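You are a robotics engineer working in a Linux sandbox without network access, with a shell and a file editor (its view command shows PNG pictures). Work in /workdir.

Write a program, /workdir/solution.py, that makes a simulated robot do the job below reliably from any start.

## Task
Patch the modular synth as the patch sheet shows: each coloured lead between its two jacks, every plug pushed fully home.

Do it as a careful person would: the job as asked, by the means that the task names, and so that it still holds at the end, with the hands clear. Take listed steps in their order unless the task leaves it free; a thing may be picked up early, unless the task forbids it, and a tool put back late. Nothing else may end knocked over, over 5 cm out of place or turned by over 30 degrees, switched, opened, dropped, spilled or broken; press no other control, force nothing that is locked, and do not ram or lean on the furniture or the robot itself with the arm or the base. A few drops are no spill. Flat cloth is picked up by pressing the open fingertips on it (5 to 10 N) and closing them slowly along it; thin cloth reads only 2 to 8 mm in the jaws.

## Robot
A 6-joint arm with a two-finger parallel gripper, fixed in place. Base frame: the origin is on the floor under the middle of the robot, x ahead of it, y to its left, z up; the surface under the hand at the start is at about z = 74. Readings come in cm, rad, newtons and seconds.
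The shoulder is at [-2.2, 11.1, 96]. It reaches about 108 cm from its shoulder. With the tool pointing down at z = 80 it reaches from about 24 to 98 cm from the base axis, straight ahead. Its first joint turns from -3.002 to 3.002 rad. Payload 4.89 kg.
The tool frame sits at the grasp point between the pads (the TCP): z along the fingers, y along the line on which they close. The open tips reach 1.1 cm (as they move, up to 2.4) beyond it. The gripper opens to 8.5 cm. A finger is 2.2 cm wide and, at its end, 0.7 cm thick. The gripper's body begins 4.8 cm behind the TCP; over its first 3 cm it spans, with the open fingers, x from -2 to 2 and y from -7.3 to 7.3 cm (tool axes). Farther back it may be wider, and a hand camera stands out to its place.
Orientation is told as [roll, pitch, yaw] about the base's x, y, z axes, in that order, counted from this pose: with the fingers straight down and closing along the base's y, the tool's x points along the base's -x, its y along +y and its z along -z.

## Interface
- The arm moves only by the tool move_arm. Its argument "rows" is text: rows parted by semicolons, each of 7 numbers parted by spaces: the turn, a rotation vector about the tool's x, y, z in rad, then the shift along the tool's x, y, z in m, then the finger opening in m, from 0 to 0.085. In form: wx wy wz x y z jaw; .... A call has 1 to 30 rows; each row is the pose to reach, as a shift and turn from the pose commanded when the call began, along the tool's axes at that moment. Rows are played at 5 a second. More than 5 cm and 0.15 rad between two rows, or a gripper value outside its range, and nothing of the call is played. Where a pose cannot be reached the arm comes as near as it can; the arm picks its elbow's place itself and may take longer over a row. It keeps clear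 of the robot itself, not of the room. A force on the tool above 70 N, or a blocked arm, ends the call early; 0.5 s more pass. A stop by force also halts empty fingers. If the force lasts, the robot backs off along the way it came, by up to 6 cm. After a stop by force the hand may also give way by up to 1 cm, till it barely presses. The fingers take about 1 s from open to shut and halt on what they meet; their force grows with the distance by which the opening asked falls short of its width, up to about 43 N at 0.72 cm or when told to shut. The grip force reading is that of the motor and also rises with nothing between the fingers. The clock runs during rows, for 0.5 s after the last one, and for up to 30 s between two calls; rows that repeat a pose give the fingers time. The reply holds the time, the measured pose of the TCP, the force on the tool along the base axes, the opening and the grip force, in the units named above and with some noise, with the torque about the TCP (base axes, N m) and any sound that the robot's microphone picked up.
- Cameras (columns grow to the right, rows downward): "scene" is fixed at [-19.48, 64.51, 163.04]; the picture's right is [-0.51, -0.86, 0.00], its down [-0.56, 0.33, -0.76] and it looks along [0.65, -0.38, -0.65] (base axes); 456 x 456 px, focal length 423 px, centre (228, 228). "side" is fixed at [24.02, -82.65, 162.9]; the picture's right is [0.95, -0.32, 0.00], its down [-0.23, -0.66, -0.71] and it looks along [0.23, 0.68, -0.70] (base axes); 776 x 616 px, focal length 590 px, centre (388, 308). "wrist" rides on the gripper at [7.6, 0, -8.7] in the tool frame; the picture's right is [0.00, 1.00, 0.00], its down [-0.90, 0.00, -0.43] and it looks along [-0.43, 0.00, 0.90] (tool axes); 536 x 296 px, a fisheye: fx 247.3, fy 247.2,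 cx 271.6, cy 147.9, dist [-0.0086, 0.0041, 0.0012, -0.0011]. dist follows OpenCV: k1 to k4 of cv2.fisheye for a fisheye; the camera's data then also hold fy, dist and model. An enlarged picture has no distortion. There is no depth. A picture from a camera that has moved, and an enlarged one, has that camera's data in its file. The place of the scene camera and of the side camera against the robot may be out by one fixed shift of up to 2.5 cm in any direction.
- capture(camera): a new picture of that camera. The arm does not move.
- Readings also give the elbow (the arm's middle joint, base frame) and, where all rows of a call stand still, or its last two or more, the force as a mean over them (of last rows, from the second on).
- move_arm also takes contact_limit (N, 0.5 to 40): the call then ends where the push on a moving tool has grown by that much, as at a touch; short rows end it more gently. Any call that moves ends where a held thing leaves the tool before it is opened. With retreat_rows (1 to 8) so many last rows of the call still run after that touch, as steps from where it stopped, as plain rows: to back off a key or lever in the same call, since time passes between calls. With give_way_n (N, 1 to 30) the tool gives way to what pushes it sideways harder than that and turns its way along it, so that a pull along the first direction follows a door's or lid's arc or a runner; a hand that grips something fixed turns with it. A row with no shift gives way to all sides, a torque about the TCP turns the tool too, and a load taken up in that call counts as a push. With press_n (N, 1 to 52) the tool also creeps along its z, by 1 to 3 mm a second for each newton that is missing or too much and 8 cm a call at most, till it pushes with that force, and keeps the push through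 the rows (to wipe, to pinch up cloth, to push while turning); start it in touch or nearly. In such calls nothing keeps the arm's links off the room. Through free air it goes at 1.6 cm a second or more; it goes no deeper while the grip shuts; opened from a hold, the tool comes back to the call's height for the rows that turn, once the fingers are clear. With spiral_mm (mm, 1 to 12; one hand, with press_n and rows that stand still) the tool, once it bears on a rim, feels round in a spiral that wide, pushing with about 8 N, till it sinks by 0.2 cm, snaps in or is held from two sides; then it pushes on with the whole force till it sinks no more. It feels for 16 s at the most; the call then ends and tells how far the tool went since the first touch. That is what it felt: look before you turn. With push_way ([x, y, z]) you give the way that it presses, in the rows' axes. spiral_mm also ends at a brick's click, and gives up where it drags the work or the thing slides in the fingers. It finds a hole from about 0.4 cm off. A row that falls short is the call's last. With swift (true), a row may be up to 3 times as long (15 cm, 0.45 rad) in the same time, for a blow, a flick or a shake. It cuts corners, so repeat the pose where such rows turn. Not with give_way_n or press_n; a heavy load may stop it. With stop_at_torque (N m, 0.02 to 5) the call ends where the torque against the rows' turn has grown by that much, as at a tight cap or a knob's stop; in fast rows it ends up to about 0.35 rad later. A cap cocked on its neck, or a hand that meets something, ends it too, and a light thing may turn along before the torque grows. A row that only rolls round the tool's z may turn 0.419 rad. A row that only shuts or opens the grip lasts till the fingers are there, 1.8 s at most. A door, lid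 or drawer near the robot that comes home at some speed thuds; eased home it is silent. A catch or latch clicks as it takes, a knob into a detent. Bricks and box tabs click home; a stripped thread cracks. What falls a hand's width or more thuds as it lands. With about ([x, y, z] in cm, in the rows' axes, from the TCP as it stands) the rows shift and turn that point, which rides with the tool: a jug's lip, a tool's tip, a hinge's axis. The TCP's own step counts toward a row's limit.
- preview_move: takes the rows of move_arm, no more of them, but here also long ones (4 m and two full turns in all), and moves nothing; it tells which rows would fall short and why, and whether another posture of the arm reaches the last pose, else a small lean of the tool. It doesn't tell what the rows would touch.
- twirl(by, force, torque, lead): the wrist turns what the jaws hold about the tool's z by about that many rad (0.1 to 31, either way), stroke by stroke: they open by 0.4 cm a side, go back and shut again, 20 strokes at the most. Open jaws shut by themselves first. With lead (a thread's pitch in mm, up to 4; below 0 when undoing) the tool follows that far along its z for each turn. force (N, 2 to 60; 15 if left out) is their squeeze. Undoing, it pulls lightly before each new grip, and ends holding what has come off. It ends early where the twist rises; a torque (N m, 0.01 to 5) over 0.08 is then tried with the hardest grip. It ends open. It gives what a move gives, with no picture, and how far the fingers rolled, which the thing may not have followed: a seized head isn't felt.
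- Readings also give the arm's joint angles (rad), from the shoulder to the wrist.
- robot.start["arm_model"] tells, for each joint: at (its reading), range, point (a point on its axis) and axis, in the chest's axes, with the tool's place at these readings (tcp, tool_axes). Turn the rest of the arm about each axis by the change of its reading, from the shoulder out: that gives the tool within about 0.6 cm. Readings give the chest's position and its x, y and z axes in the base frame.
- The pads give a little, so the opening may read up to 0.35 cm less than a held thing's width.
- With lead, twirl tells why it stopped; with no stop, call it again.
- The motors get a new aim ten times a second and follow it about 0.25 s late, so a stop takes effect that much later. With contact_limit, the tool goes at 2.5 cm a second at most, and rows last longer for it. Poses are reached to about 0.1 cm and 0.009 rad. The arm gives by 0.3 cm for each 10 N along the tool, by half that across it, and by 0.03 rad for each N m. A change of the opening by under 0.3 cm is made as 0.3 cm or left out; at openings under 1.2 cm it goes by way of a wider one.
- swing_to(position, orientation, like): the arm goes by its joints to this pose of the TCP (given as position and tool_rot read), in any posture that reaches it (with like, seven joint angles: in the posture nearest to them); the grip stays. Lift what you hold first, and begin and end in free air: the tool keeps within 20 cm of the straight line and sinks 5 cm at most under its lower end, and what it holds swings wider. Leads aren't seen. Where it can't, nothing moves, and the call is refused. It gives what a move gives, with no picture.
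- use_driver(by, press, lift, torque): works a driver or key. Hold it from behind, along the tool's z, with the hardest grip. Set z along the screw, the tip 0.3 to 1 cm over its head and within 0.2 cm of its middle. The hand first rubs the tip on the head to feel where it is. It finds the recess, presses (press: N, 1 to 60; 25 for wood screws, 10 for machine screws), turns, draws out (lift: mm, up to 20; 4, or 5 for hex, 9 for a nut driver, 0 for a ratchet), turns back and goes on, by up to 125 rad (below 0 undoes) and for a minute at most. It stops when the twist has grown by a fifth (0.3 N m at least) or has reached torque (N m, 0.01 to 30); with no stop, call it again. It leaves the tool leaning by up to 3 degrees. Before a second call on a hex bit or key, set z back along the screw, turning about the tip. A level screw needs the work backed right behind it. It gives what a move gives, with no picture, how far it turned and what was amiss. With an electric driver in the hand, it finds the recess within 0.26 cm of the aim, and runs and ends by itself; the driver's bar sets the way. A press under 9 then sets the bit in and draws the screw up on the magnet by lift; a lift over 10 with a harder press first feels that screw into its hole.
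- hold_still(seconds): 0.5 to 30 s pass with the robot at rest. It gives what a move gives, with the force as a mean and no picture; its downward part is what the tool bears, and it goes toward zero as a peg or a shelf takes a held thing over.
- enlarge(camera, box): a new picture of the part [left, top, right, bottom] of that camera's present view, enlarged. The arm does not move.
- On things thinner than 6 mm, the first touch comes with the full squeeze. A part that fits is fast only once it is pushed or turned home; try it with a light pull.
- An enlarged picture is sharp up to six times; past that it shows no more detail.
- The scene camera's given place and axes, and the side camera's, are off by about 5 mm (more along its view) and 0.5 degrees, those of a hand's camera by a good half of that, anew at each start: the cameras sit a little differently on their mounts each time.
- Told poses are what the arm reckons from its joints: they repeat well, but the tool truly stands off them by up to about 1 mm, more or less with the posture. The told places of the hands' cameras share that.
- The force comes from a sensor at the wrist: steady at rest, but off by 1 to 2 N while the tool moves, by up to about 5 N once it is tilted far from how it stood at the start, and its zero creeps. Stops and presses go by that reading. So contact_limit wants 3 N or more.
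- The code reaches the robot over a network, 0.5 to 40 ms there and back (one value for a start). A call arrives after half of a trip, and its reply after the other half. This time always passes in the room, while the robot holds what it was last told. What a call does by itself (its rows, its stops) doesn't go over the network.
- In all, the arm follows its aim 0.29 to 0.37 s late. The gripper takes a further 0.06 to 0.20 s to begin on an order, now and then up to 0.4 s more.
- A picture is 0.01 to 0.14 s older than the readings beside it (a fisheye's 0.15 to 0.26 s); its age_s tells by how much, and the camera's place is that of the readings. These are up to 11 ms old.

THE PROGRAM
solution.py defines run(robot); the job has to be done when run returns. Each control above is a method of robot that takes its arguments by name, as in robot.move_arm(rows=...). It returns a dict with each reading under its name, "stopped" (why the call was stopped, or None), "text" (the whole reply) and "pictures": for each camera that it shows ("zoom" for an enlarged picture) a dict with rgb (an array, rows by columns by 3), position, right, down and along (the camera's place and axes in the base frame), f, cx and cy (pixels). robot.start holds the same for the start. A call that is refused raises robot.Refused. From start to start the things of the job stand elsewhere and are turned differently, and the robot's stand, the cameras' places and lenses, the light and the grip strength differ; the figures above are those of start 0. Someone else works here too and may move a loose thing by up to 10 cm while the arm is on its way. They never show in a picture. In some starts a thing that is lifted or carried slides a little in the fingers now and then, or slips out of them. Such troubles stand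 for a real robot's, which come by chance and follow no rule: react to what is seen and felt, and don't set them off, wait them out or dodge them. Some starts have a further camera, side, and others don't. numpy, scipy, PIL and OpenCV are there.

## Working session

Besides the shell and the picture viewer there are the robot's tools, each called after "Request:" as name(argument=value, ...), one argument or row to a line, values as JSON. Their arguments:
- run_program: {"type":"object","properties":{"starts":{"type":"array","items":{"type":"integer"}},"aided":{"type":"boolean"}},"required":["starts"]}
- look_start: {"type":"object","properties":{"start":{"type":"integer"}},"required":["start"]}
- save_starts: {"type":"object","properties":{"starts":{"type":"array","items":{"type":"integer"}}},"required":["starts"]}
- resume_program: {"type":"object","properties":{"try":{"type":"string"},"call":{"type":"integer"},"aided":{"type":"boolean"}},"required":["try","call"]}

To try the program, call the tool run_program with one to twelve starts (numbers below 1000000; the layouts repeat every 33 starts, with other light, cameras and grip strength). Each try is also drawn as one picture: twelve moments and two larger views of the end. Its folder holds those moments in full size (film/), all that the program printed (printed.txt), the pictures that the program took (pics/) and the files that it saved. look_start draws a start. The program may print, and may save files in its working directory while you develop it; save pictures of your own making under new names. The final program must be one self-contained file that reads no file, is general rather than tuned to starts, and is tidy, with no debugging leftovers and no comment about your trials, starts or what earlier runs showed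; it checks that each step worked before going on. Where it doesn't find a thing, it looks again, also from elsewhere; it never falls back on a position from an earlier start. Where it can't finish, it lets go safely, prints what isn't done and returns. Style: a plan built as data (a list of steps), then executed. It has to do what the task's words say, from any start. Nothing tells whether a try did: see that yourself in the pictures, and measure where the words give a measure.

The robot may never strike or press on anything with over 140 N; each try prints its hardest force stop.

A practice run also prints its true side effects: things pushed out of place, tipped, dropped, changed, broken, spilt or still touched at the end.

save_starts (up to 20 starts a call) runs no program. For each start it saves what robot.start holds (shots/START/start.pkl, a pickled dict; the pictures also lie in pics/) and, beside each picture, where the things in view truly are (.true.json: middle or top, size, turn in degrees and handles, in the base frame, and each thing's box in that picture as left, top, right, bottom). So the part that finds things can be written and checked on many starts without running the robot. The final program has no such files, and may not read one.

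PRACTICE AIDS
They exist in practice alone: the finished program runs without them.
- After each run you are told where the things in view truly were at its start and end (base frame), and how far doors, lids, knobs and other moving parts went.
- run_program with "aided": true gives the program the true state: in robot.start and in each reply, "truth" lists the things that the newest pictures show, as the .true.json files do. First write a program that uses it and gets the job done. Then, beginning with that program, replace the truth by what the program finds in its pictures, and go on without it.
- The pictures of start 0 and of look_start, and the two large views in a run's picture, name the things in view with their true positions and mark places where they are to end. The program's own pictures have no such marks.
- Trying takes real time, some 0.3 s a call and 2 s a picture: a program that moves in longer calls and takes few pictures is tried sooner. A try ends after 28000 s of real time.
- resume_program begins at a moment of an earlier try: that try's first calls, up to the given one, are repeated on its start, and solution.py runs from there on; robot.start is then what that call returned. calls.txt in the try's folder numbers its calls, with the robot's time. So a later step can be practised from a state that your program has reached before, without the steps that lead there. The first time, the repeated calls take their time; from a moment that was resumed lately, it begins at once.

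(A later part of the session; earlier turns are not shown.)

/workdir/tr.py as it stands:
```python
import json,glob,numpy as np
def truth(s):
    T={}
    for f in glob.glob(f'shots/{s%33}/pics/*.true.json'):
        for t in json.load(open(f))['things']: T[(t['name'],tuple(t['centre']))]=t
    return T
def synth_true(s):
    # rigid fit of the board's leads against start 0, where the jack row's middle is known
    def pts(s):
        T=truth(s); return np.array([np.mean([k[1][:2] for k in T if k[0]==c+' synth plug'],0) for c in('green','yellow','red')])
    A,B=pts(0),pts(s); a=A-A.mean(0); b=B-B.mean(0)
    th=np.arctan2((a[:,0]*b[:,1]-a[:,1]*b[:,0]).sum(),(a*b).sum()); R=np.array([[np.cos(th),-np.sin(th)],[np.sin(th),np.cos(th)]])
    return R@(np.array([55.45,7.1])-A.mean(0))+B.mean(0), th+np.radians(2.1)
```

```bash
cd /workdir; cat src/f_job.py | head -420
```

```text
FINGERTIP, FINGER_HALF_WIDTH = 2.39, 1.1
GRIP_BEHIND_FACE, GRIP_BELOW_TCP = 1.55, 2.0
APPROACH_JAW, RELEASE_JAW = 2.2, 1.6
HOVER_Z, LOW_HANG_Z, HIGH_HANG_Z = 98.0, 118.0, 127.0
LANE_LENGTH = 24.0
HOME_GAP = 0.05
ATTEMPTS = 7

# Corners of the nearly shut gripper and of its camera, in the tool's axes.
GRIPPER = np.array([(x, sign * y, z) for sign in (-1, 0, 1) for xs, y, zs in [
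    ((-1.3, 1.3), 2.0, (2.4, 0.0)), ((-2.0, 2.0), 4.2, (-2.5,)), ((-2.0, 2.0), 7.0, (-5.0, -9.0)),
    ((-4.5, 4.5), 3.5, (-8.0, -14.0)), ((7.0, 10.5), 2.5, (-6.0, -11.0))] for x in xs for z in zs])

Grasp = namedtuple("Grasp", "position yaw lean")


def square(centre, half):
    return [centre + [a, b, 0] for a in (-half, half) for b in (-half, half)]


def at_height(position, z):
    return np.array([position[0], position[1], z])


def grasp_at(point, yaw, lean, rise, below):
    """The pose that has the point between the pads, with the fingers' lowest corner that far below it."""
    slant = lean - rise
    depth = FINGERTIP - (below - FINGER_HALF_WIDTH * abs(np.sin(slant))) / np.cos(slant)
    return Grasp(point - depth * tool_axes(yaw, lean)[:, 2], yaw, lean)


class Patcher:
    """Finds the synth and the leads, and plugs them in."""

    def __init__(self, robot):
        self.robot, self.hand = robot, Hand(robot)
        self.panel = self.lettering = None
        self.patches = {}
        self.places = {}
        self.gaps = {}
        self.inspected = set()
        self.grip = None

    # Looking

    def rise(self, height=HOVER_Z):
        if self.hand.position[2] < height - 0.5:
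            self.hand.go(at_height(self.hand.position, height))

    def look_from(self, pose, points):
        """An enlarged picture of the points from that pose, reached from above with open fingers."""
        self.rise(min(pose[0][2], HOVER_Z))
        self.hand.jaw = OPEN
        self.hand.go(*pose)
        return self.hand.zoom(points)

    def look_down(self, target, half, yaw, height, shifts):
        """Enlarged pictures of the target from above, one for each sideways shift of the camera."""
        views = []
        for shift in sorted(shifts, key=lambda shift: -shift @ (self.hand.position - target)):
            eye = at_height(target, max(target[2] + height, 102.0)) + shift - 0.22 * height * heading(yaw)
            views.append(self.look_from((eye - tool_axes(yaw) @ CAMERA_PLACE, yaw, 0.0), square(target, half)))
        return views

    def find_synth(self):
        hand = self.hand
        views = [View(picture) for name, picture in self.robot.start["pictures"].items() if name != "wrist"]
        self.rise(HIGH_HANG_Z)
        for turn in (None, 0.0, 0.8, -0.8):
            way = bearing(synth_candidates(views)[0].middle) if turn is None else turn
            hand.go(at_height(SHOULDER + 42 * heading(way), HIGH_HANG_Z), way, 0.25)
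            picture = hand.look().picture
            views.append(View(picture | {"rgb": picture["rgb"][:int(picture["cy"] + 0.14 * picture["f"])]}))
            for guess in synth_candidates(views, 1 if turn is None else 2):
                for distance, lean in ((36, 0.52), (42, 0.62)):
                    view = self.look_from(hand.aim_camera(guess.middle, distance, guess.yaw, lean),
                                          [guess.point(right, 0, up) for right in (-28, 0, 28) for up in (-6, 6)])
                    panel = find_jack_row(view, guess)
                    keep("row", [view], self)  # dev
                    if panel and self.measure_panel(view, panel):
                        return
        raise Trouble("the synth was not found")

    def measure_panel(self, view, panel):
        """Fix the jacks' places, and the hand camera's mounting with them, from views all round."""
        hand = self.hand
        sightings = [sight_jacks(view, panel, 0.5)]
        for right, distance, turn, lean in [(-14, 22, 0, 30), (0, 22, 0, 30), (14, 22, 0, 30), (12, 20, -45, 15),
                                            (14, 17, 0, 0), (0, 17, 0, 0), (-14, 17, 0, 0), (-12, 20, 45, 15)]:
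            hand.go(*hand.aim_camera(panel.point(right, 0), distance, panel.yaw + np.radians(turn), np.radians(lean)))
            view = hand.zoom([panel.point(right + aside, 0, up) for aside in (-8.5, 8.5) for up in (-1, 2)])
            sightings.append(sight_jacks(view, panel, 1.0))
            if len(sightings[-1][1]) < 2 and len(sightings) <= 4:
                return False
            panel, mount, miss = fit_panel(sightings, panel, hand.mount, True)
            hand.mount = mount
        log("panel", panel.middle, np.degrees(panel.yaw), miss * 10, [len(s[1]) for s in sightings])  # dev
        if miss > 0.05 or sum(len(jacks) >= 2 for _, jacks, _ in sightings) < 7:
            hand.mount = np.zeros(6)
            return False
        self.panel = panel
        self.lettering = PanelPrint([View(picture, mount) for picture, _, _ in sightings[1:4]], panel)
        keep("ref", [View(s[0]) for s in sightings[1:4]], self)  # dev
        return True

    def follow_panel(self, views):
        """Bring the panel's pose up to date; tells whether the views showed it."""
        panel = self.lettering.follow(views, self.panel)
        log("panel moved", panel and self.panel.local(panel.middle)[:2], panel and np.degrees(panel.yaw - self.panel.yaw))  # dev
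        self.panel = panel or self.panel
        return panel is not None

    def find_panel_again(self):
        last = self.panel
        for distance, right in ((34, 0), (40, -8), (40, 8)):
            view = self.look_from(self.hand.aim_camera(last.point(right, 0), distance, last.yaw, 0.5),
                                  [last.point(right + aside, 0, up) for aside in (-28, 0, 28) for up in (-6, 6)])
            keep("again", [view], self)  # dev
            panel = self.lettering.search(view, last)
            if panel:
                self.panel = panel
                return
        raise Trouble("the synth is not where it was")

    def read_sheet(self):
        panel = self.panel
        for right, up, out in ((0, 28, 0), (-10, 26, 0), (10, 26, 0), (0, 24, 10), (-20, 30, 5), (20, 30, 5)):
            for aside in (0, -12, 12):
                view = self.look_from((panel.point(right, out, up), panel.yaw, np.radians(42)),
                                      [panel.point(aside + across, -35, z) for across in (-25, 25) for z in (-5, 20)])
                self.patches = read_patches(view, panel.right) or {}
                if len(self.patches) == len(COLOURS):
                    log(self.patches)  # dev
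                    return
                keep("sheet", [view], self)  # dev
        raise Trouble("the patch sheet could not be read")

    def bench_view(self, right, out, turn):
        centre = at_height(self.panel.point(right, out), BOARD_Z)
        yaw = self.panel.yaw + turn
        view = self.look_from(self.hand.aim_camera(centre + 4 * heading(yaw), 46, yaw, -0.15), square(centre, 24))
        keep("wide", [view], self)  # dev
        return view, centre

    def loose_guesses(self, view, centre, colour):
        """Rough poses of what may be loose plugs of that colour on the bench, best first."""
        guesses = []
        for score, plug in spot_plugs(view, colour, centre, 64, BOARD_Z):
            right, out, _ = self.panel.local(plug.middle)
            plugged = any(np.linalg.norm(np.subtract(*view.project([plug.middle, self.panel.jack(jack, 1.3)]))) < 25
                          for jack in self.patches[colour] if self.gaps.get(jack) is not None)
            if abs(right) < 80 and -24 < out < 23 and not plugged:
                guesses.append((score, plug))
        return guesses

    def survey(self):
        """Note roughly where each lead's plugs lie."""
        best = {}
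        for right in (-46, 0, 46):
            view, centre = self.bench_view(right, 0, 0.0)
            for colour in self.patches:
                for score, plug in self.loose_guesses(view, centre, colour)[:1]:
                    if score > best.get(colour, 0.45):
                        best[colour], self.places[colour] = score, self.panel.local(plug.middle)[:2]
        log("survey", *[(c, best[c], self.places[c]) for c in best])  # dev

    def close_look(self, colour, guess):
        """The loose plugs of that colour near the guess, and the points of all leads there."""
        turn = np.clip(wrist_turn(guess.middle, guess.yaw), -2.6, 2.6)
        yaw = turn - wrist_turn(guess.middle, 0.0)
        across = unit(np.cross(UP, guess.axis))
        views = self.look_down(guess.middle, 7, yaw, 29, [6 * across, -6 * across])
        keep("near" + colour, views, self)  # dev
        plugs = [plug for plug in place_plugs(views, colour, guess.middle, 16) if not self.in_jack(plug)]
        log(colour, *[(self.panel.local(p.middle), np.degrees([wrap(p.yaw - self.panel.yaw), p.rise])) for p in plugs])  # dev
        return plugs, lead_points(views, None, guess.middle, 8)

    def in_jack(self, plug):
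        right, out, up = self.panel.local(plug.face)
        return abs(right) < TOP_LENGTH / 2 and -1 < out < PIN_LENGTH and abs(up) < 0.8

    def find_plugs(self, colour, everywhere):
        """Look for a lead's loose plugs where it was last seen, then from other sides, then all over the bench."""
        spots = [(*self.places[colour], turn) for turn in (0.0, 1.2, -1.2)] if colour in self.places else []
        if everywhere or not spots:
            spots[2:2] = [(right, 0, 0.0) for right in (-46, 0, 46)]
            spots += [(right, 0, turn) for turn in (1.2, -1.2) for right in (46, 0, -46)]
        for right, out, turn in spots:
            view, centre = self.bench_view(np.clip(right, -52, 52), np.clip(out, -6, 6), turn)
            tried = []
            for _, guess in self.loose_guesses(view, centre, colour):
                if len(tried) < 2 and all(np.linalg.norm(guess.middle - other) > 5 for other in tried):
                    tried.append(guess.middle)
                    plugs, leads = self.close_look(colour, guess)
                    if plugs:
                        self.places[colour] = self.panel.local(plugs[0].middle)[:2]
                        return plugs, leads
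        return [], None

    def inspect(self, jack):
        """Measure how far from home the plugs in and around that jack are; None stands for an empty jack."""
        if jack in self.inspected:
            return self.gaps[jack]
        for again in (False, True):
            middle = np.clip(jack, 1, JACKS - 2)
            views = self.look_down(self.panel.jack(middle, 1.0), 7, self.panel.yaw, 20,
                                   [4 * self.panel.right, -4 * self.panel.right])
            keep("check", views, self)  # dev
            if self.follow_panel(views):
                break
            if again:
                raise Trouble("the panel's lettering does not show")
            self.find_panel_again()
        for colour, ends in self.patches.items():
            for end in ends:
                if abs(end - middle) <= 1:
                    self.gaps[end] = jack_gap(views, colour, self.panel.jack(end), self.panel.inward)
                    self.inspected.add(end)
        log("GAP", jack, *[(j, self.gaps[j]) for j in sorted(self.inspected) if abs(j - middle) <= 1 and self.gaps[j] is not None])  # dev
        return self.gaps[jack]

    # Taking hold

    def possible(self, grasp):
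        """Whether the arm reaches the grasp with the gripper clear of the synth and of the plugs in it."""
        axes = tool_axes(grasp.yaw, grasp.lean)
        corners = grasp.position + GRIPPER @ axes.T
        right, out, _ = self.panel.local(corners).T
        front = np.where(corners[:, 2] < self.panel.middle[2] + 2, 4.5, 0.7)
        hits = (np.abs(right) < 23) & (out > -TOP_DEPTH - 1.5) & (out < front) & (corners[:, 2] < SYNTH_TOP_Z - 0.1)
        return (not hits.any() and abs(wrist_turn(grasp.position, grasp.yaw)) < WRIST_RANGE
                and stretch(grasp.position + 0.5 * UP, axes) < LONGEST_STRETCH)

    def crowding(self, grasp, leads, radius):
        """How many points of leads lie where the fingers come down."""
        x, y, z = ((leads - grasp.position) @ tool_axes(grasp.yaw, grasp.lean)).T
        return np.sum((np.abs(x) < FINGER_HALF_WIDTH) & (np.abs(y) > radius + 0.3) & (np.abs(y) < APPROACH_JAW / 2 + 0.8)
                      & (z < FINGERTIP) & (z > -4))

    def choose_plug(self, plugs, leads, crowd):
        """The plug that is easiest to take and the grasp for it, or None."""
        options = []
        for plug in plugs:
            for slant in np.radians([0, 5, 10, 15, 20, -5, -10, -15]):
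                grasp = grasp_at(plug.at(-GRIP_BEHIND_FACE), plug.yaw, plug.rise + slant, plug.rise, 0.39)
                if abs(grasp.lean) < 0.6 and self.possible(grasp):
                    crowding = self.crowding(grasp, leads, BARREL_RADIUS)
                    log("option", np.degrees(slant), crowding)  # dev
                    if crowding <= crowd:
                        cost = abs(slant) + crowding / 100 + np.linalg.norm(grasp.position - SHOULDER) / 1000
                        options.append((cost, plug, grasp))
                    break
        return min(options, key=lambda option: option[0])[1:] if options else None

    def come_over(self, grasp, height):
        """Bring the narrowed fingers straight down to that height over the grasp."""
        self.rise()
        self.hand.jaw = APPROACH_JAW
        self.inspected.clear()
        position, yaw, lean = grasp
        if self.hand.through([(at_height(position, max(HOVER_Z, position[2] + height)), yaw, lean),
                              (position + height * UP, yaw, lean)], step=3.0):
            raise Trouble("the hand met something on its way down")

    def pinch(self, grasp, spare, lift):
        """Feel down to the grasp, or to the bench where that comes first, and shut the fingers."""
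        hand = self.hand
        position, yaw, lean = grasp
        if hand.go(position + 0.9 * UP, yaw, lean, step=1.0, contact_limit=6):
            raise Trouble("something is under the fingers")
        touched = hand.go(position - spare * UP, yaw, lean, step=0.15, contact_limit=4)
        log("pinch", bool(touched), hand.position - position)  # dev
        hand.go(at_height(position, hand.position[2] + lift if touched else position[2] - spare / 2), yaw, lean)
        hand.set_jaw(0.0)

    def take(self, colour, plug, grasp):
        hand = self.hand
        self.come_over(grasp, 6.0)
        view = hand.zoom(square(plug.middle, 3))
        keep("last" + colour, [view], self)  # dev
        seen, match = fit_plug([view], colour, plug)
        shift = np.cross(seen.middle - plug.middle, unit(plug.middle - view.position))
        log("last look", match, np.linalg.norm(shift))  # dev
        if match < 0.4 or np.linalg.norm(shift) > 0.3:
            raise Trouble(f"the {colour} plug is no longer where it was seen")
        self.pinch(grasp, 0.3, 0.13)
        self.note_grip(plug)

    def note_grip(self, plug):
        hand = self.hand
        self.grip = Plug((plug.face - hand.position) @ hand.axes * [1, 0, 1], plug.axis @ hand.axes * [1, 0, 1])
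        log("width", hand.width, self.grip.face, self.grip.axis)  # dev
        if not self.holds_plug():
            raise Trouble("the fingers did not close on a plug")

    def holds_plug(self):
        return abs(self.hand.width - 2 * BARREL_RADIUS) < 0.15

    def carry(self, goals, **options):
        stopped = self.hand.through(goals, **options)
        if stopped or not self.holds_plug():
            raise Trouble(stopped or "the plug has slipped")

    def haul(self, colour, side):
        """Draw a lead by its cable onto the free end of the board, where its plugs can be taken."""
        hand, panel = self.hand, self.panel
        right, out = self.places[colour]
        centre = at_height(panel.point(right, out), BOARD_Z + 1)
        centre += 7 * unit(at_height(SHOULDER, centre[2]) - centre)
        yaw = bearing(centre - SHOULDER)
        views = self.look_down(centre, 19, yaw, 40, [8 * heading(yaw + turn) for turn in (1.0, -1.0, np.pi)])
        keep("cable" + colour, views, self)  # dev
        leads = lead_points(views, None, centre, 22)
        options = []
        for middle, way in cable_pieces(lead_points(views, colour, centre, 22)):
            for yaw, lean in itertools.product((way, way + np.pi), np.radians([0, 10, 20, 30, 40])):
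                grasp = grasp_at(middle, yaw, lean, 0.0, CABLE_RADIUS)
                if panel.local(middle)[1] < 19 and self.possible(grasp):
                    from_plug = np.linalg.norm(panel.local(middle)[:2] - (right, out))
                    cost = 3 * lean + self.crowding(grasp, leads, CABLE_RADIUS) / 10 - min(from_plug, 14) / 14
                    options.append((cost + abs(wrist_turn(middle, yaw)) / 10, grasp))
        if not options:
            raise Trouble(f"the {colour} lead cannot be reached")
        cost, grasp = min(options, key=lambda option: option[0])
        log("haul", cost, panel.local(grasp.position), np.degrees([wrap(grasp.yaw - panel.yaw), grasp.lean]), len(options))  # dev
        self.come_over(grasp, 5.0)
        self.pinch(grasp, 0.7, 0.05)
        log("cable width", hand.width)  # dev
        if not 0.1 < hand.width < 1.1:
            raise Trouble("the fingers did not close on the cable")
        start = panel.local(hand.position)
        if abs(start[0]) > 32:
            side = np.sign(start[0])
            path = [(hand.position + 4 * UP, grasp.yaw, grasp.lean)]
        else:
            path = [(at_height(hand.position, HIGH_HANG_Z), grasp.yaw, 0.0),
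                    (at_height(panel.point(side * 40, -8), HIGH_HANG_Z), grasp.yaw, 0.0),
                    (at_height(panel.point(side * 40, -8), 105), grasp.yaw, 0.0)]
        rest = at_height(panel.point(side * 31, 10), BOARD_Z + FINGERTIP + 1)
        stopped = hand.through(path + [(rest + 4 * UP, grasp.yaw, 0.0), (rest, grasp.yaw, 0.0)], step=2.0)
        self.places[colour] = (side * 38, 0)
        if stopped:
            raise Trouble(stopped)
        hand.set_jaw(APPROACH_JAW)

    def let_go(self, side):
        """Lay down beside the synth whatever the fingers hold, and lift the hand clear."""
        hand, panel = self.hand, self.panel
        if hand.jaw == 0 and hand.width > 0.1:
            right, out, up = panel.local(hand.position)
            if abs(right) < 23 and out < 6 and abs(up) < 6:
                hand.nudge(-2.5 * panel.inward, rows=8)
            if hand.position[2] > BOARD_Z + 4:
                rest = at_height(panel.point(side * 30, 3), BOARD_Z + FINGERTIP + 1)
                self.rise(SYNTH_TOP_Z + 5)
                hand.go(at_height(rest, hand.position[2]), panel.yaw, 0.0, step=2.5)
                hand.go(rest + 3 * UP, step=2.5)
                hand.go(rest, step=0.5, contact_limit=5)
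        if hand.jaw < RELEASE_JAW:
            hand.set_jaw(RELEASE_JAW)
        self.rise()

    # Carrying and plugging

    def jack_pose(self, jack, out, up=0.0):
        """The hand's pose that has the held plug level, with its face that far out from the jack."""
        lean = np.arcsin(self.grip.axis[2])
        return self.panel.jack(jack, out) + up * UP - tool_axes(self.panel.yaw, lean) @ self.grip.face, self.panel.yaw, lean

    def lay_out(self, colour, jack, attempt):
        """Lift the whole lead clear, then trail its free plug along the bench beside the synth on the way to the jack."""
        hand, panel = self.hand, self.panel
        side = np.sign(panel.offset(jack))
        right, out, _ = panel.local(hand.position)
        height = LOW_HANG_Z if side * right > 30 else HIGH_HANG_Z
        yaw = panel.yaw + side * np.pi / 4
        far, lane = panel.offset(jack) + side * LANE_LENGTH, (2.0, -1.0, 4.0)[attempt % 3]

        def over(right, out, z):
            return at_height(panel.point(right, out), z)

        self.carry([(hand.position + 6 * UP, hand.yaw, hand.lean),
                    (over(np.clip(right, -42, 42), np.clip(out, 0, 6), height), hand.yaw, 0.0),
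                    (over(far, lane, height), yaw, 0.0)], step=3.0)
        self.places[colour] = (far, 6)
        self.carry([(over(far, lane, 114), yaw, 0.0), (over(far - side * 14, lane + 2, 104), yaw, 0.0),
                    self.jack_pose(jack, 3.0, 7.0)], step=2.0)

    def bring(self, jack):
        """Carry a lead's second plug low over the row to its jack."""
        hand = self.hand
        pose = self.jack_pose(jack, 3.0, 7.0)
        clear = at_height(hand.position + 3 * unit(pose[0] - hand.position), max(pose[0][2], hand.position[2] + 3))
        self.carry([(hand.position + 3 * UP, hand.yaw, hand.lean), (clear, hand.yaw, hand.lean), pose], step=2.5)

    def check_grip(self, colour):
        """See how the plug has shifted in the fingers."""
        hand, before = self.hand, self.grip
        view = hand.zoom([hand.position + hand.axes @ (before.at(along) + [0, aside, 0])
                          for along in (-5.2, 1.8) for aside in (-2, 2)])
        keep("held" + colour, [view], self)  # dev
        ends = plug_ends(view, colour, Plug(hand.position + hand.axes @ before.face, hand.axes @ before.axis))
        if ends is None:
            raise Trouble(f"the {colour} plug does not show between the fingers")
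        eye = (view.position - hand.position) @ hand.axes
        rays = [unit((end - view.position) @ hand.axes) for end in ends if end is not None]

        def moved(x):
            axis = Rotation.from_rotvec([0, x[2], 0]).apply(before.axis)
            return Plug(before.at(-GRIP_BEHIND_FACE) + [x[0], 0, x[1]] + GRIP_BEHIND_FACE * axis, axis)

        def misses(x):
            plug = moved(x)
            marks = plug.face - BARREL_RADIUS * np.cross(plug.axis, [0, -1, 0]), plug.at(-BARREL_LENGTH - SLEEVE_LENGTH - 0.04)
            return [np.cross(mark - eye, ray)[1] / 0.03 for mark, ray in zip(marks, rays)] + list(x / [0.15, 0.08, 0.04])

        change = least_squares(misses, np.zeros(3)).x
        log("slip", change[:2], np.degrees(change[2]), len(rays))  # dev
```

```bash
cd /workdir; cat src/f_job.py | tail -n +421; cat devlog.py dev.py k.py
```

```text
        self.grip = moved(change)
        if np.linalg.norm(change[:2]) > 0.8 or self.grip.face[0] > -FINGER_HALF_WIDTH + 0.4:
            raise Trouble(f"the {colour} plug has slid too far in the fingers")

    def push(self, jack, zero, step):
        """One step into the jack, yielding to side loads; gives the gap left and the force against it."""
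        hand, panel = self.hand, self.panel
        aside, _, lift = panel.local(panel.middle + hand.force - zero)
        stopped = hand.nudge(0.008 * aside * panel.right + 0.014 * lift * UP + step * panel.inward)
        if stopped or not self.holds_plug():
            raise Trouble(stopped or "the plug has slipped")
        gap = panel.local(hand.position + hand.axes @ self.grip.face)[1]
        trace(gap, panel.local(panel.middle + hand.force - zero))  # dev
        return gap, (zero - hand.force) @ panel.inward

    def insert(self, colour, jack):
        """From above the jack: find the hole with the pin, then press the plug home."""
        hand = self.hand
        right = self.panel.offset(jack)
        view = hand.zoom([self.panel.point(np.clip(right + aside, -22, 22), 0, up) for aside in (-14, 14) for up in (0, 3)])
        keep("pre", [view], self)  # dev
        if not self.follow_panel([view]):
            self.carry([self.jack_pose(jack, 6.0, 11.0)])
            if not self.follow_panel([hand.zoom([self.panel.point(right + aside, 0, 2) for aside in (-16, 16)])]):
                raise Trouble("the panel is not where it was")
            self.carry([self.jack_pose(jack, 3.0, 7.0)])
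        self.check_grip(colour)
        self.carry([self.jack_pose(jack, 2.6, 3.0), self.jack_pose(jack, 2.3)], step=1.0, contact_limit=7)
        for up in (0.0, -0.22, 0.22, -0.45, 0.45):
            self.carry([self.jack_pose(jack, 2.0, up)], step=0.5)
            zero = hand.force
            gap, force = self.push(jack, zero, 0.5)
            while gap > 0.65 and force < 7:
                gap, force = self.push(jack, zero, 0.25)
            log("enter", up, traced())  # dev
            if gap < 0.95:
                hand.nudge(-0.02 * force * self.panel.inward)
                self.gaps[jack] = gap + 0.015 * force
                self.press(jack)
                return
            hand.nudge(-0.8 * self.panel.inward, rows=2)
        raise Trouble(f"the pin did not find jack {jack + 1}")

    def grip_in_jack(self, jack):
        """Take a fresh, square hold of the plug that sticks in the jack."""
        hand = self.hand
        plug = Plug(self.panel.jack(jack, max(self.gaps[jack], 0.0)), self.panel.inward)
        grasp = Grasp(plug.at(-GRIP_BEHIND_FACE - 0.1) + (GRIP_BELOW_TCP - 0.1) * UP, self.panel.yaw, 0.0)
        if hand.jaw > 0:
            self.come_over(grasp, 4.0)
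        hand.set_jaw(RELEASE_JAW)
        if hand.go(*grasp, step=1.0, turn=0.06, contact_limit=7):
            raise Trouble("something is under the fingers")
        zero = hand.force
        hand.set_jaw(0.0)
        self.note_grip(plug)
        return zero

    def press(self, jack):
        """Push the plug through the jack's spring until it comes up against the panel."""
        hand, panel = self.hand, self.panel
        zero = self.grip_in_jack(jack)
        gap, force, spring = self.gaps[jack], 0.0, 6.0
        for _ in range(25):
            gap, force = self.push(jack, zero, 0.15 if gap > 0.1 or force < spring - 2 else 0.09)
            if gap > 0.08:
                spring = max(spring, force)
            if force > min(spring + 3.5, 25) or gap < -0.4:
                break
        log("press", jack, traced())  # dev
        hand.nudge(-0.02 * force * panel.inward)
        hand.set_jaw(RELEASE_JAW)
        hand.go(hand.position + 5 * UP - 0.3 * panel.inward, step=2.0)

    def unplug(self, jack):
        self.grip_in_jack(jack)
        self.gaps[jack] = None
        self.hand.nudge(-2.6 * self.panel.inward, rows=14)
        if not self.holds_plug():
            raise Trouble("the plug has slipped")

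    def fetch(self, colour, jack, mate, attempt):
        """Get a plug of the lead into the jack, or the lead into a better place for that."""
        half_done = self.gaps.get(mate) is not None
        plugs, leads = self.find_plugs(colour, everywhere=not half_done)
        choice = self.choose_plug(plugs, leads, crowd=15 * 2 ** attempt)
        if choice:
            self.take(colour, *choice)
            if half_done:
                self.bring(jack)
            else:
                self.lay_out(colour, jack, attempt)
            self.insert(colour, jack)
        elif half_done:
            if self.inspect(mate) is not None:
                self.unplug(mate)
                self.lay_out(colour, mate, attempt + 1)
                self.insert(colour, mate)
        elif colour in self.places:
            self.haul(colour, np.sign(self.panel.offset(jack)))
        else:
            raise Trouble(f"the {colour} lead was not found")

    def connect(self, colour, jack, mate):
        """See to it that the jack holds a plug of that colour, fully home."""
        gap = self.inspect(jack) if jack in self.gaps else None
        for attempt in range(ATTEMPTS):
            if gap is not None and gap <= HOME_GAP:
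                return
            try:
                if gap is None:
                    self.fetch(colour, jack, mate, attempt)
                else:
                    self.press(jack)
            except Trouble as trouble:
                print(f"{colour} lead, jack {jack + 1}: {trouble}")
                log("TROUBLE", colour, jack, trouble); snap("trouble", self)  # dev
                self.let_go(np.sign(self.panel.offset(mate if self.gaps.get(mate) is not None else jack)))
                if self.gaps.get(mate) is not None:
                    self.inspect(mate)
            gap = self.inspect(jack)
        if gap is None or gap > HOME_GAP:
            raise Trouble("no plug is home in it")

    def withdraw(self):
        self.rise(LOW_HANG_Z)
        self.hand.set_jaw(OPEN)


Step = namedtuple("Step", "name action arguments")


def lead_order(patcher):
    """(colour, outer jack, inner jack) for each lead, so that those which lie in the others' way come first."""
    def ends(colour):
        return sorted(patcher.patches[colour], key=lambda jack: -abs(patcher.panel.offset(jack)))

    def rank(colour):
        side = np.sign(patcher.panel.offset(ends(colour)[0]))
        others = [patcher.places[other] for other in waiting if other != colour and other in patcher.places]
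        right, out = patcher.places.get(colour, (50, 0))
        in_front = abs(right) < 46 and out > 5
        return sum(20 < side * a < 46 and b > 5 for a, b in others), not in_front, -abs(right) if in_front else abs(right)

    waiting, order = list(patcher.patches), []
    while waiting:
        colour = min(waiting, key=rank)
        waiting.remove(colour)
        order.append((colour, *ends(colour)))
    return order


def patching_plan(patcher):
    return [Step(f"{colour} plug home in jack {jack + 1} from the left", patcher.connect, (colour, jack, mate))
            for colour, outer, inner in lead_order(patcher) for jack, mate in ((outer, inner), (inner, outer))]


def execute(plan, patcher, stop_at_failure=False):
    """Carry out the steps; gives those that did not work out."""
    failed = []
    for index, step in enumerate(plan):
        try:
            step.action(*step.arguments)
        except (Trouble, patcher.robot.Refused) as trouble:
            print(f"{step.name}: {trouble}")
            log("FAILED", step.name, trouble)  # dev
            if stop_at_failure:
                return plan[index:]
            failed.append(step)
    return failed


def run(robot):
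    patcher = Patcher(robot)
    preparation = [Step("find the synth", patcher.find_synth, ()), Step("read the patch sheet", patcher.read_sheet, ()),
                   Step("look over the leads", patcher.survey, ())]
    undone = execute(preparation, patcher, stop_at_failure=True)
    if not undone:
        plan = patching_plan(patcher)
        execute(plan, patcher)
        for _ in range(3):
            patcher.inspected.clear()
            undone = execute(sorted(plan, key=lambda step: step.arguments[1]), patcher)
            if all(step.arguments[1] in patcher.inspected for step in plan):
                break
        final(patcher)  # dev
    patcher.withdraw()
    print("Not done: " + "; ".join(step.name for step in undone) if undone else "All plugs are home.")


import pickle
KEPT = []; TRACE = []
def _fmt(x):
    if isinstance(x, (np.ndarray, list, tuple)): return "[" + " ".join(_fmt(v) for v in x) + "]"
    return f"{x:.2f}" if isinstance(x, (float, np.floating)) else str(x)
def log(*a):
    open("log.txt", "a").write(" ".join(_fmt(x) for x in a) + "\n")
def trace(gap, f): TRACE.append(f"{gap:.2f}:{f[0]:.0f},{f[1]:.1f},{f[2]:.0f}")
def traced():
    t = " ".join(TRACE); TRACE.clear(); return t
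def keep(name, views, job):
    p = job.panel
    pics = [dict(v.picture, rgb=cv2.imencode(".png", v.rgb)[1]) for v in views]
    KEPT.append(dict(name=name, pics=pics, panel=p and (p.middle, p.yaw), mount=job.hand.mount, pose=(job.hand.position, job.hand.axes),
                     grip=job.grip and (job.grip.face, job.grip.axis)))
    log("#", len(KEPT) - 1, name, job.hand.reply["clock"])
def snap(name, job, R=50):
    P = job.panel.point(0, 5, 0); v = View(job.robot.start["pictures"]["scene"]); uv = v.project(P)
    r = R * v.focal[0] / np.linalg.norm(P - v.position); h, w = v.rgb.shape[:2]
    box = [int(max(uv[0] - r, 0)), int(max(uv[1] - r, 0)), int(min(uv[0] + r, w)), int(min(uv[1] + r, h))]
    keep(name, [View(job.robot.enlarge(camera="scene", box=box)["pictures"]["zoom"])], job)
def final(job):
    log("FINAL", *[(j, job.gaps[j]) for j in sorted(job.gaps)])
    keep("end", [job.look_from(job.hand.aim_camera(job.panel.point(0, 5), 36, job.panel.yaw, -0.1), square(job.panel.point(0, 5), 22))], job)
_run = run
def run(robot):
    try: _run(robot)
    finally: pickle.dump(KEPT, open("kept.pkl", "wb"))
import pickle,glob,json,sys
for _f in sorted(glob.glob('src/*.py')): exec(compile(open(_f).read(),_f,'exec'))
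from tr import *
def load(f):
    d=json.load(open(f.replace('.png','.json'))); d['rgb']=cv2.imread(f)[:,:,::-1].copy()
    for k in ('position','right','down','along'): d[k]=np.array(d[k])
    return d
def mont(ims,n,S=None,name='mine/a.jpg',labels=None):
    S=S or min(536,1600//n); out=[]
    for i,im in enumerate(ims):
        if im.ndim==2: im=cv2.cvtColor((np.clip(im,0,1)*255).astype(np.uint8) if im.dtype!=np.uint8 else im,cv2.COLOR_GRAY2RGB)
        s=S/max(im.shape[:2]); im=cv2.resize(im[:,:,::-1],None,fx=s,fy=s,interpolation=cv2.INTER_AREA)
        o=np.zeros((S,S,3),np.uint8); o[:im.shape[0],:im.shape[1]]=im[:S,:S]
        if labels: cv2.putText(o,str(labels[i]),(3,14),0,0.5,(255,0,255),2)
        out.append(o)
    while len(out)%n: out.append(out[0]*0)
    cv2.imwrite(name,np.vstack([np.hstack(out[i:i+n]) for i in range(0,len(out),n)]),[1,90])
def kept(pat):
    K=pickle.load(open(sorted(glob.glob(f'runs/{pat}*/kept.pkl'))[0],'rb'))
    for k in K:
        for p in k['pics']:
            if p['rgb'].ndim<3: p['rgb']=cv2.imdecode(p['rgb'],1)
        k['V']=[View(p,k['mount']) for p in k['pics']]; k['P']=k['panel'] and Panel(*k['panel'])
    return K
exec(open('dev.py').read())
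K=kept(sys.argv[1]); n=int(sys.argv[2]); ims=[];L=[]
for i,k in enumerate(K):
    if any(a==str(i) or (not a.isdigit() and k['name'].startswith(a)) for a in sys.argv[3:]):
        for p in k['pics']: ims.append(p['rgb']); L.append(f"{i} {k['name']}")
mont(ims,n,labels=L)
```

```bash
cd /workdir; cat src/c_plug.py
```

```text
# Colours as red, green and blue against the strongest of the three.
COLOURS = {
    "blue": (0.35, 0.59, 1.0), "yellow": (1.0, 0.87, 0.2), "green": (0.48, 1.0, 0.48), "red": (1.0, 0.27, 0.23),
    "orange": (1.0, 0.58, 0.19), "purple": (0.78, 0.45, 1.0), "pink": (1.0, 0.62, 0.74),
}
BENCH_COLOURS = [(1.0, 0.85, 0.64), (1.0, 0.9, 0.72), (1.0, 0.96, 0.86), (0.97, 1.0, 0.93), (0.88, 0.95, 1.0)]
SHADED_WOOD = (1.0, 0.8, 0.53)
COLOUR_STEP = 3

# A plug along its axis, counted from the barrel's front face: pin, barrel, then a tapering sleeve.
PIN_LENGTH, BARREL_LENGTH, BARREL_RADIUS = 1.4, 2.6, 0.475
SLEEVE_LENGTH, SLEEVE_RADII, CABLE_RADIUS = 1.1, (0.39, 0.27), 0.2


class Plug:
    """The middle of the barrel's front face and the way the pin points."""

    def __init__(self, face, axis):
        self.face, self.axis = np.array(face, float), unit(axis)
        self.yaw, self.rise = bearing(self.axis), np.arcsin(self.axis[2])
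        self.middle = self.at(-BARREL_LENGTH / 2)

    def at(self, along):
        return self.face + np.multiply.outer(along, self.axis)


@functools.cache
def colour_tables():
    """For each lead colour, a table over RGB: 1 where a pixel looks like it in any light, 0 where it doesn't."""
    size = 255 // COLOUR_STEP + 1

    def distances(tints, darkest, brightest, sheen=0.0):
        shades = np.ones((size,) * 3, bool)
        light = np.arange(darkest, brightest)[:, None]
        for tint in np.array(tints):
            for white in np.linspace(0, sheen, 16):
                rgb = light * (tint + white * np.clip(light / 200, 1, 2) * (1 - tint))
                shades[tuple((np.minimum(rgb, 253) // COLOUR_STEP).astype(int).T)] = False
        return COLOUR_STEP * ndimage.distance_transform_edt(shades).astype(np.float32)

    def nearer(own, other):
        tolerance = 10 + 0.2 * COLOUR_STEP * np.indices(own.shape).max(0)
        margin = np.clip(0.5 + (other - own) / (other + own + 6), 0, 1)
        return (margin * np.clip(2 - 1.5 * own / tolerance, 0, 1)).astype(np.float32)

    away = {name: distances([tint], 35, 450 if name == "pink" else 330, 0.17) for name, tint in COLOURS.items()}
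    bench = np.minimum(distances(BENCH_COLOURS, 0, 340), distances([SHADED_WOOD], 0, 230))
    tables = {name: nearer(own, np.min([bench] + [away[rival] for rival in away if rival != name], 0))
              for name, own in away.items()}
    return tables | {None: nearer(np.min(list(away.values()), 0), bench)}


def colour_map(view, colour=None):
    """How much each pixel looks like the lead of that colour (or like any lead), blurred rim included."""
    shades = tuple(np.moveaxis(cv2.GaussianBlur(view.rgb, (0, 0), 0.6) // COLOUR_STEP, -1, 0))
    tables = colour_tables()
    return np.minimum(tables[None][shades], cv2.dilate(tables[colour][shades], np.ones((3, 3), np.uint8)))


def spot_plugs(view, colour, centre, size, height):
    """(score, plug) for each plug of that colour lying level at about that height, best first."""
    step = 0.1
    points = grid([centre[0] - size / 2, centre[1] - size / 2, height], [1, 0, 0], [0, 1, 0], size, size, step)
    evidence, seen = view.sample(points, colour_map(view, colour))
    evidence *= seen
    thick = cv2.erode(evidence, cv2.getStructuringElement(cv2.MORPH_ELLIPSE, (5, 5))) > 0.25
    cells = np.argwhere(thick & (cv2.blur(evidence, (31, 31)) < 0.65))[:, ::-1].astype(np.float32)
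    if len(cells) == 0:
        return []
    cells = cells[::len(cells) // 30000 + 1]
    flank = np.array([(-1.0, 0.32), (-0.5, 0.32), (0.0, 0.32), (0.5, 0.32), (1.0, 0.32)])
    beside = np.array([(-2.6, 0.5), (-2.0, 0.6), (-1.0, 0.72), (0.0, 0.72), (1.0, 0.72)])
    inside = [flank, flank * [1, -1], [(-1.6, 0), (-2.0, 0), (-2.4, 0), (-2.8, 0)], [(1.1, -0.25), (1.1, 0), (1.1, 0.25)]]
    outside = [beside, beside * [1, -1], [(1.6, -0.3), (1.6, 0), (1.6, 0.3), (2.0, 0), (2.4, 0)]]

    def level(probes, yaw):
        turned = np.array(probes) @ [[np.cos(yaw), np.sin(yaw)], [-np.sin(yaw), np.cos(yaw)]] / step
        return cv2.remap(evidence, cells[:, None] + turned.astype(np.float32), None, cv2.INTER_LINEAR).mean(1)

    yaws = np.radians(np.arange(0, 360, 5))
    scores = []
    for yaw in yaws:
        lit = np.array([level(probes, yaw) for probes in inside])
        dark = np.array([level(probes, yaw) for probes in outside])
        scores.append(0.7 * (lit.min(0) - dark.max(0)) + 0.3 * (lit.mean(0) - dark.mean(0)))
    best, best_yaw = np.max(scores, 0), yaws[np.argmax(scores, 0)]
    places, found = points[0, 0] + step * np.pad(cells, ((0, 0), (0, 1))), []
    while best.max() > 0.25 and len(found) < 6:
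        index = best.argmax()
        axis = heading(best_yaw[index])
        found.append((best[index], Plug(places[index] + axis * BARREL_LENGTH / 2, axis)))
        best[np.linalg.norm(places - places[index], axis=1) < 0.9] = 0
    return found


def outline(plug, eye):
    """Points on the plug's outline as seen from the eye, and the outward direction at each."""
    sight = unit(plug.middle - eye)
    side = unit(np.cross(plug.axis, sight))
    ahead = unit(np.cross(sight, side))
    barrel = np.linspace(-0.25, 0.25 - BARREL_LENGTH, 8)
    sleeve = np.linspace(0.35, 0.85, 3)
    along = np.concatenate([barrel, -BARREL_LENGTH - sleeve * SLEEVE_LENGTH])
    radii = np.concatenate([np.full(8, BARREL_RADIUS), np.interp(sleeve, [0, 1], SLEEVE_RADII)])
    points = [plug.at(along) + sign * radii[:, None] * side for sign in (1, -1)]
    normals = [np.tile(sign * side, (len(along), 1)) for sign in (1, -1)]
    bulge = np.cross(side, plug.axis)
    bulge *= np.sign(bulge @ ahead)
    across = np.array([-0.7, -0.6, -0.5, 0.5, 0.6, 0.7])[:, None]
    points.append(plug.face + BARREL_RADIUS * (across * side + np.sqrt(1 - across ** 2) * bulge))
    normals.append(np.tile(ahead, (len(across), 1)))
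    return np.vstack(points), np.vstack(normals)


def edge_offsets(view, evidence, points, normals, reach):
    """How far out along each normal the colour ends, and how clearly it does."""
    step = 0.015
    offsets = np.arange(-reach - 0.15, reach + 0.15, step)
    profile, _ = view.sample(points[:, None] + offsets[None, :, None] * normals[:, None], evidence)
    fall = -ndimage.gaussian_filter1d(profile, 0.035 / step, axis=1, order=1)
    fall *= np.abs(offsets) <= reach
    peak = (fall * (1 - 0.3 * np.abs(offsets) / reach)).argmax(1)
    near = np.abs(offsets - offsets[peak, None]) < 0.09
    weight = np.maximum(fall, 0) * near
    return (weight ** 2 * offsets).sum(1) / ((weight ** 2).sum(1) + 1e-12), weight.sum(1)


def fit_plug(views, colour, plug):
    """Fit the plug's outline to several views; gives the plug and the share of its outline that matched."""
    maps = [colour_map(view, colour) for view in views]
    for reach in (0.45, 0.3, 0.2, 0.15):
        side = unit(np.cross(UP, plug.axis))
        lift = np.cross(plug.axis, side)
        edges = []
        for view, evidence in zip(views, maps):
            points, normals = outline(plug, view.position)
            offsets, clarity = edge_offsets(view, evidence, points, normals, reach)
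            clear = clarity > max(0.3 * np.percentile(clarity, 75), 0.05)
            edges.append((view.position, unit(points + offsets[:, None] * normals - view.position), normals, clear))

        def moved(x):
            axis = unit(plug.axis + x[3] * side + x[4] * lift)
            return Plug(plug.middle + x[:3] + axis * BARREL_LENGTH / 2, axis)

        def misses(x):
            parts = []
            for eye, rays, normals, clear in edges:
                points = outline(moved(x), eye)[0] - eye
                parts.append(((points - rays * (points * rays).sum(1)[:, None]) * normals).sum(1) * clear)
            return np.concatenate(parts)

        change = least_squares(lambda x: np.concatenate([misses(x), 0.02 * x[:3], 0.05 * x[3:]]), np.zeros(5),
                               loss="cauchy", f_scale=reach / 5).x
        matched = (np.abs(misses(change)) < 0.07) & np.concatenate([edge[3] for edge in edges])
        plug = moved(change)
    return plug, matched.mean()


def plug_contrast(view, evidence, plug):
    points, normals = outline(plug, view.position)
    levels, _ = view.sample(np.stack([points - 0.2 * normals, points + 0.2 * normals]), evidence)
    return np.mean(levels[0] - levels[1])


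def plug_colour(views, plug):
    """The colour that the plug's barrel is most like."""
    shades = []
    for view in views:
        points, normals = outline(plug, view.position)
        shades.append(view.sample(np.stack([points - depth * normals for depth in (0.12, 0.25, 0.4)]))[0])
    shades = tuple(np.reshape(shades, (-1, 3)).T // COLOUR_STEP)
    return max(COLOURS, key=lambda name: colour_tables()[name][shades].sum())


def place_plugs(views, colour, centre, size):
    """The plugs of that colour that a pair of views agrees on, best first."""
    maps = [colour_map(view, colour) for view in views]
    found = []
    for first, view in enumerate(views):
        for _, guess in spot_plugs(view, colour, centre, size, centre[2])[:4]:
            sight = guess.face - view.position
            trials = [Plug(view.position + sight * (z - view.position[2]) / sight[2], guess.axis)
                      for z in np.arange(TABLE_Z + 0.3, SYNTH_TOP_Z + 1.5, 0.3)]
            guess = max(trials, key=lambda trial: plug_contrast(views[first - 1], maps[first - 1], trial))
            found.append(fit_plug(views, colour, guess))
    plugs = []
    for plug, match in sorted(found, key=lambda pair: -pair[1]):
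        new = all(np.linalg.norm(plug.middle - other.middle) > 0.85 for other in plugs)
        if match > 0.72 and new and plug.middle[2] > TABLE_Z and plug_colour(views, plug) == colour:
            plugs.append(plug)
    return plugs


def jack_gap(views, colour, jack, inward):
    """How far the plug of that colour in the jack stands out from the panel; None if there is none."""
    fits = [fit_plug(views, colour, Plug(jack - out * inward, inward)) for out in (0.1, 0.6, 1.1)]
    plug, match = max(fits, key=lambda fit: fit[1])
    gap = (jack - plug.face) @ inward
    inside = np.linalg.norm(plug.face + gap * inward - jack) < 0.5 and gap < PIN_LENGTH
    return gap if match > 0.72 and inside and plug_colour(views, plug) == colour else None


def plug_ends(view, colour, plug):
    """Where along its supposed axis a view from behind shows the barrel's face and the sleeve's end, or None."""
    step, ahead = 0.02, 1.4
    side = unit(np.cross(plug.axis, plug.middle - view.position))
    top = np.cross(plug.axis, side)
    evidence = colour_map(view, colour)
    along = ahead - np.arange(0, 6.6, step)
    body, _ = view.sample(grid(plug.at(ahead) - 0.6 * side, side, -plug.axis, 1.2, 6.6, step), evidence)
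    crest, _ = view.sample(grid(plug.at(ahead) + BARREL_RADIUS * top - 0.1 * side, side, -plug.axis, 0.2, 6.6, step),
                           evidence)
    window = np.concatenate([np.ones(8), [0], -np.ones(8)]) / 8
    begins = np.convolve(crest.mean(1), window, "same") * (along > -1.2)
    widths = (body > 0.5).sum(1) * step
    narrows = -np.convolve(widths, window, "same") * (np.abs(widths - CABLE_RADIUS - SLEEVE_RADII[1]) < 0.1)
    face = along[begins.argmax()]
    narrows *= np.abs(along - face + BARREL_LENGTH + SLEEVE_LENGTH) < 0.7
    narrows[-10:] = 0
    if begins.max() < 0.25:
        return None
    return plug.at(face) + BARREL_RADIUS * top, plug.at(along[narrows.argmax()]) if narrows.max() > 0.06 else None


def lead_points(views, colour, centre, half):
    """Points in space where all the views show the lead of that colour (or any lead)."""
    maps = [colour_map(view, colour) for view in views]
    found = []
    for z in np.arange(TABLE_Z + 0.1, SYNTH_TOP_Z + 2, 0.2):
        points = grid([centre[0] - half, centre[1] - half, z], [1, 0, 0], [0, 1, 0], 2 * half, 2 * half, 0.15)
        levels = [np.multiply(*view.sample(points, evidence)) for view, evidence in zip(views, maps)]
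        found.append(points[np.min(levels, 0) > 0.5])
    return np.vstack(found)


def cable_pieces(points):
    """(middle, heading) of the straight and level pieces of a cable, from points on it."""
    tree, pieces = cKDTree(points), []
    for seed in points[np.unique(np.round(points / 0.7), axis=0, return_index=True)[1]]:
        near = points[tree.query_ball_point(seed, 1.5)]
        if len(near) >= 20:
            spread, directions = np.linalg.eigh(np.cov(near.T))
            way = directions[:, 2]
            aside = np.std(near @ unit(np.cross(UP, way) + 1e-9))
            if spread[2] > 0.45 and aside < 0.17 and np.std(near[:, 2]) < 0.55 and abs(way[2]) < 0.45:
                pieces.append((near.mean(0), bearing(way)))
    return pieces
```

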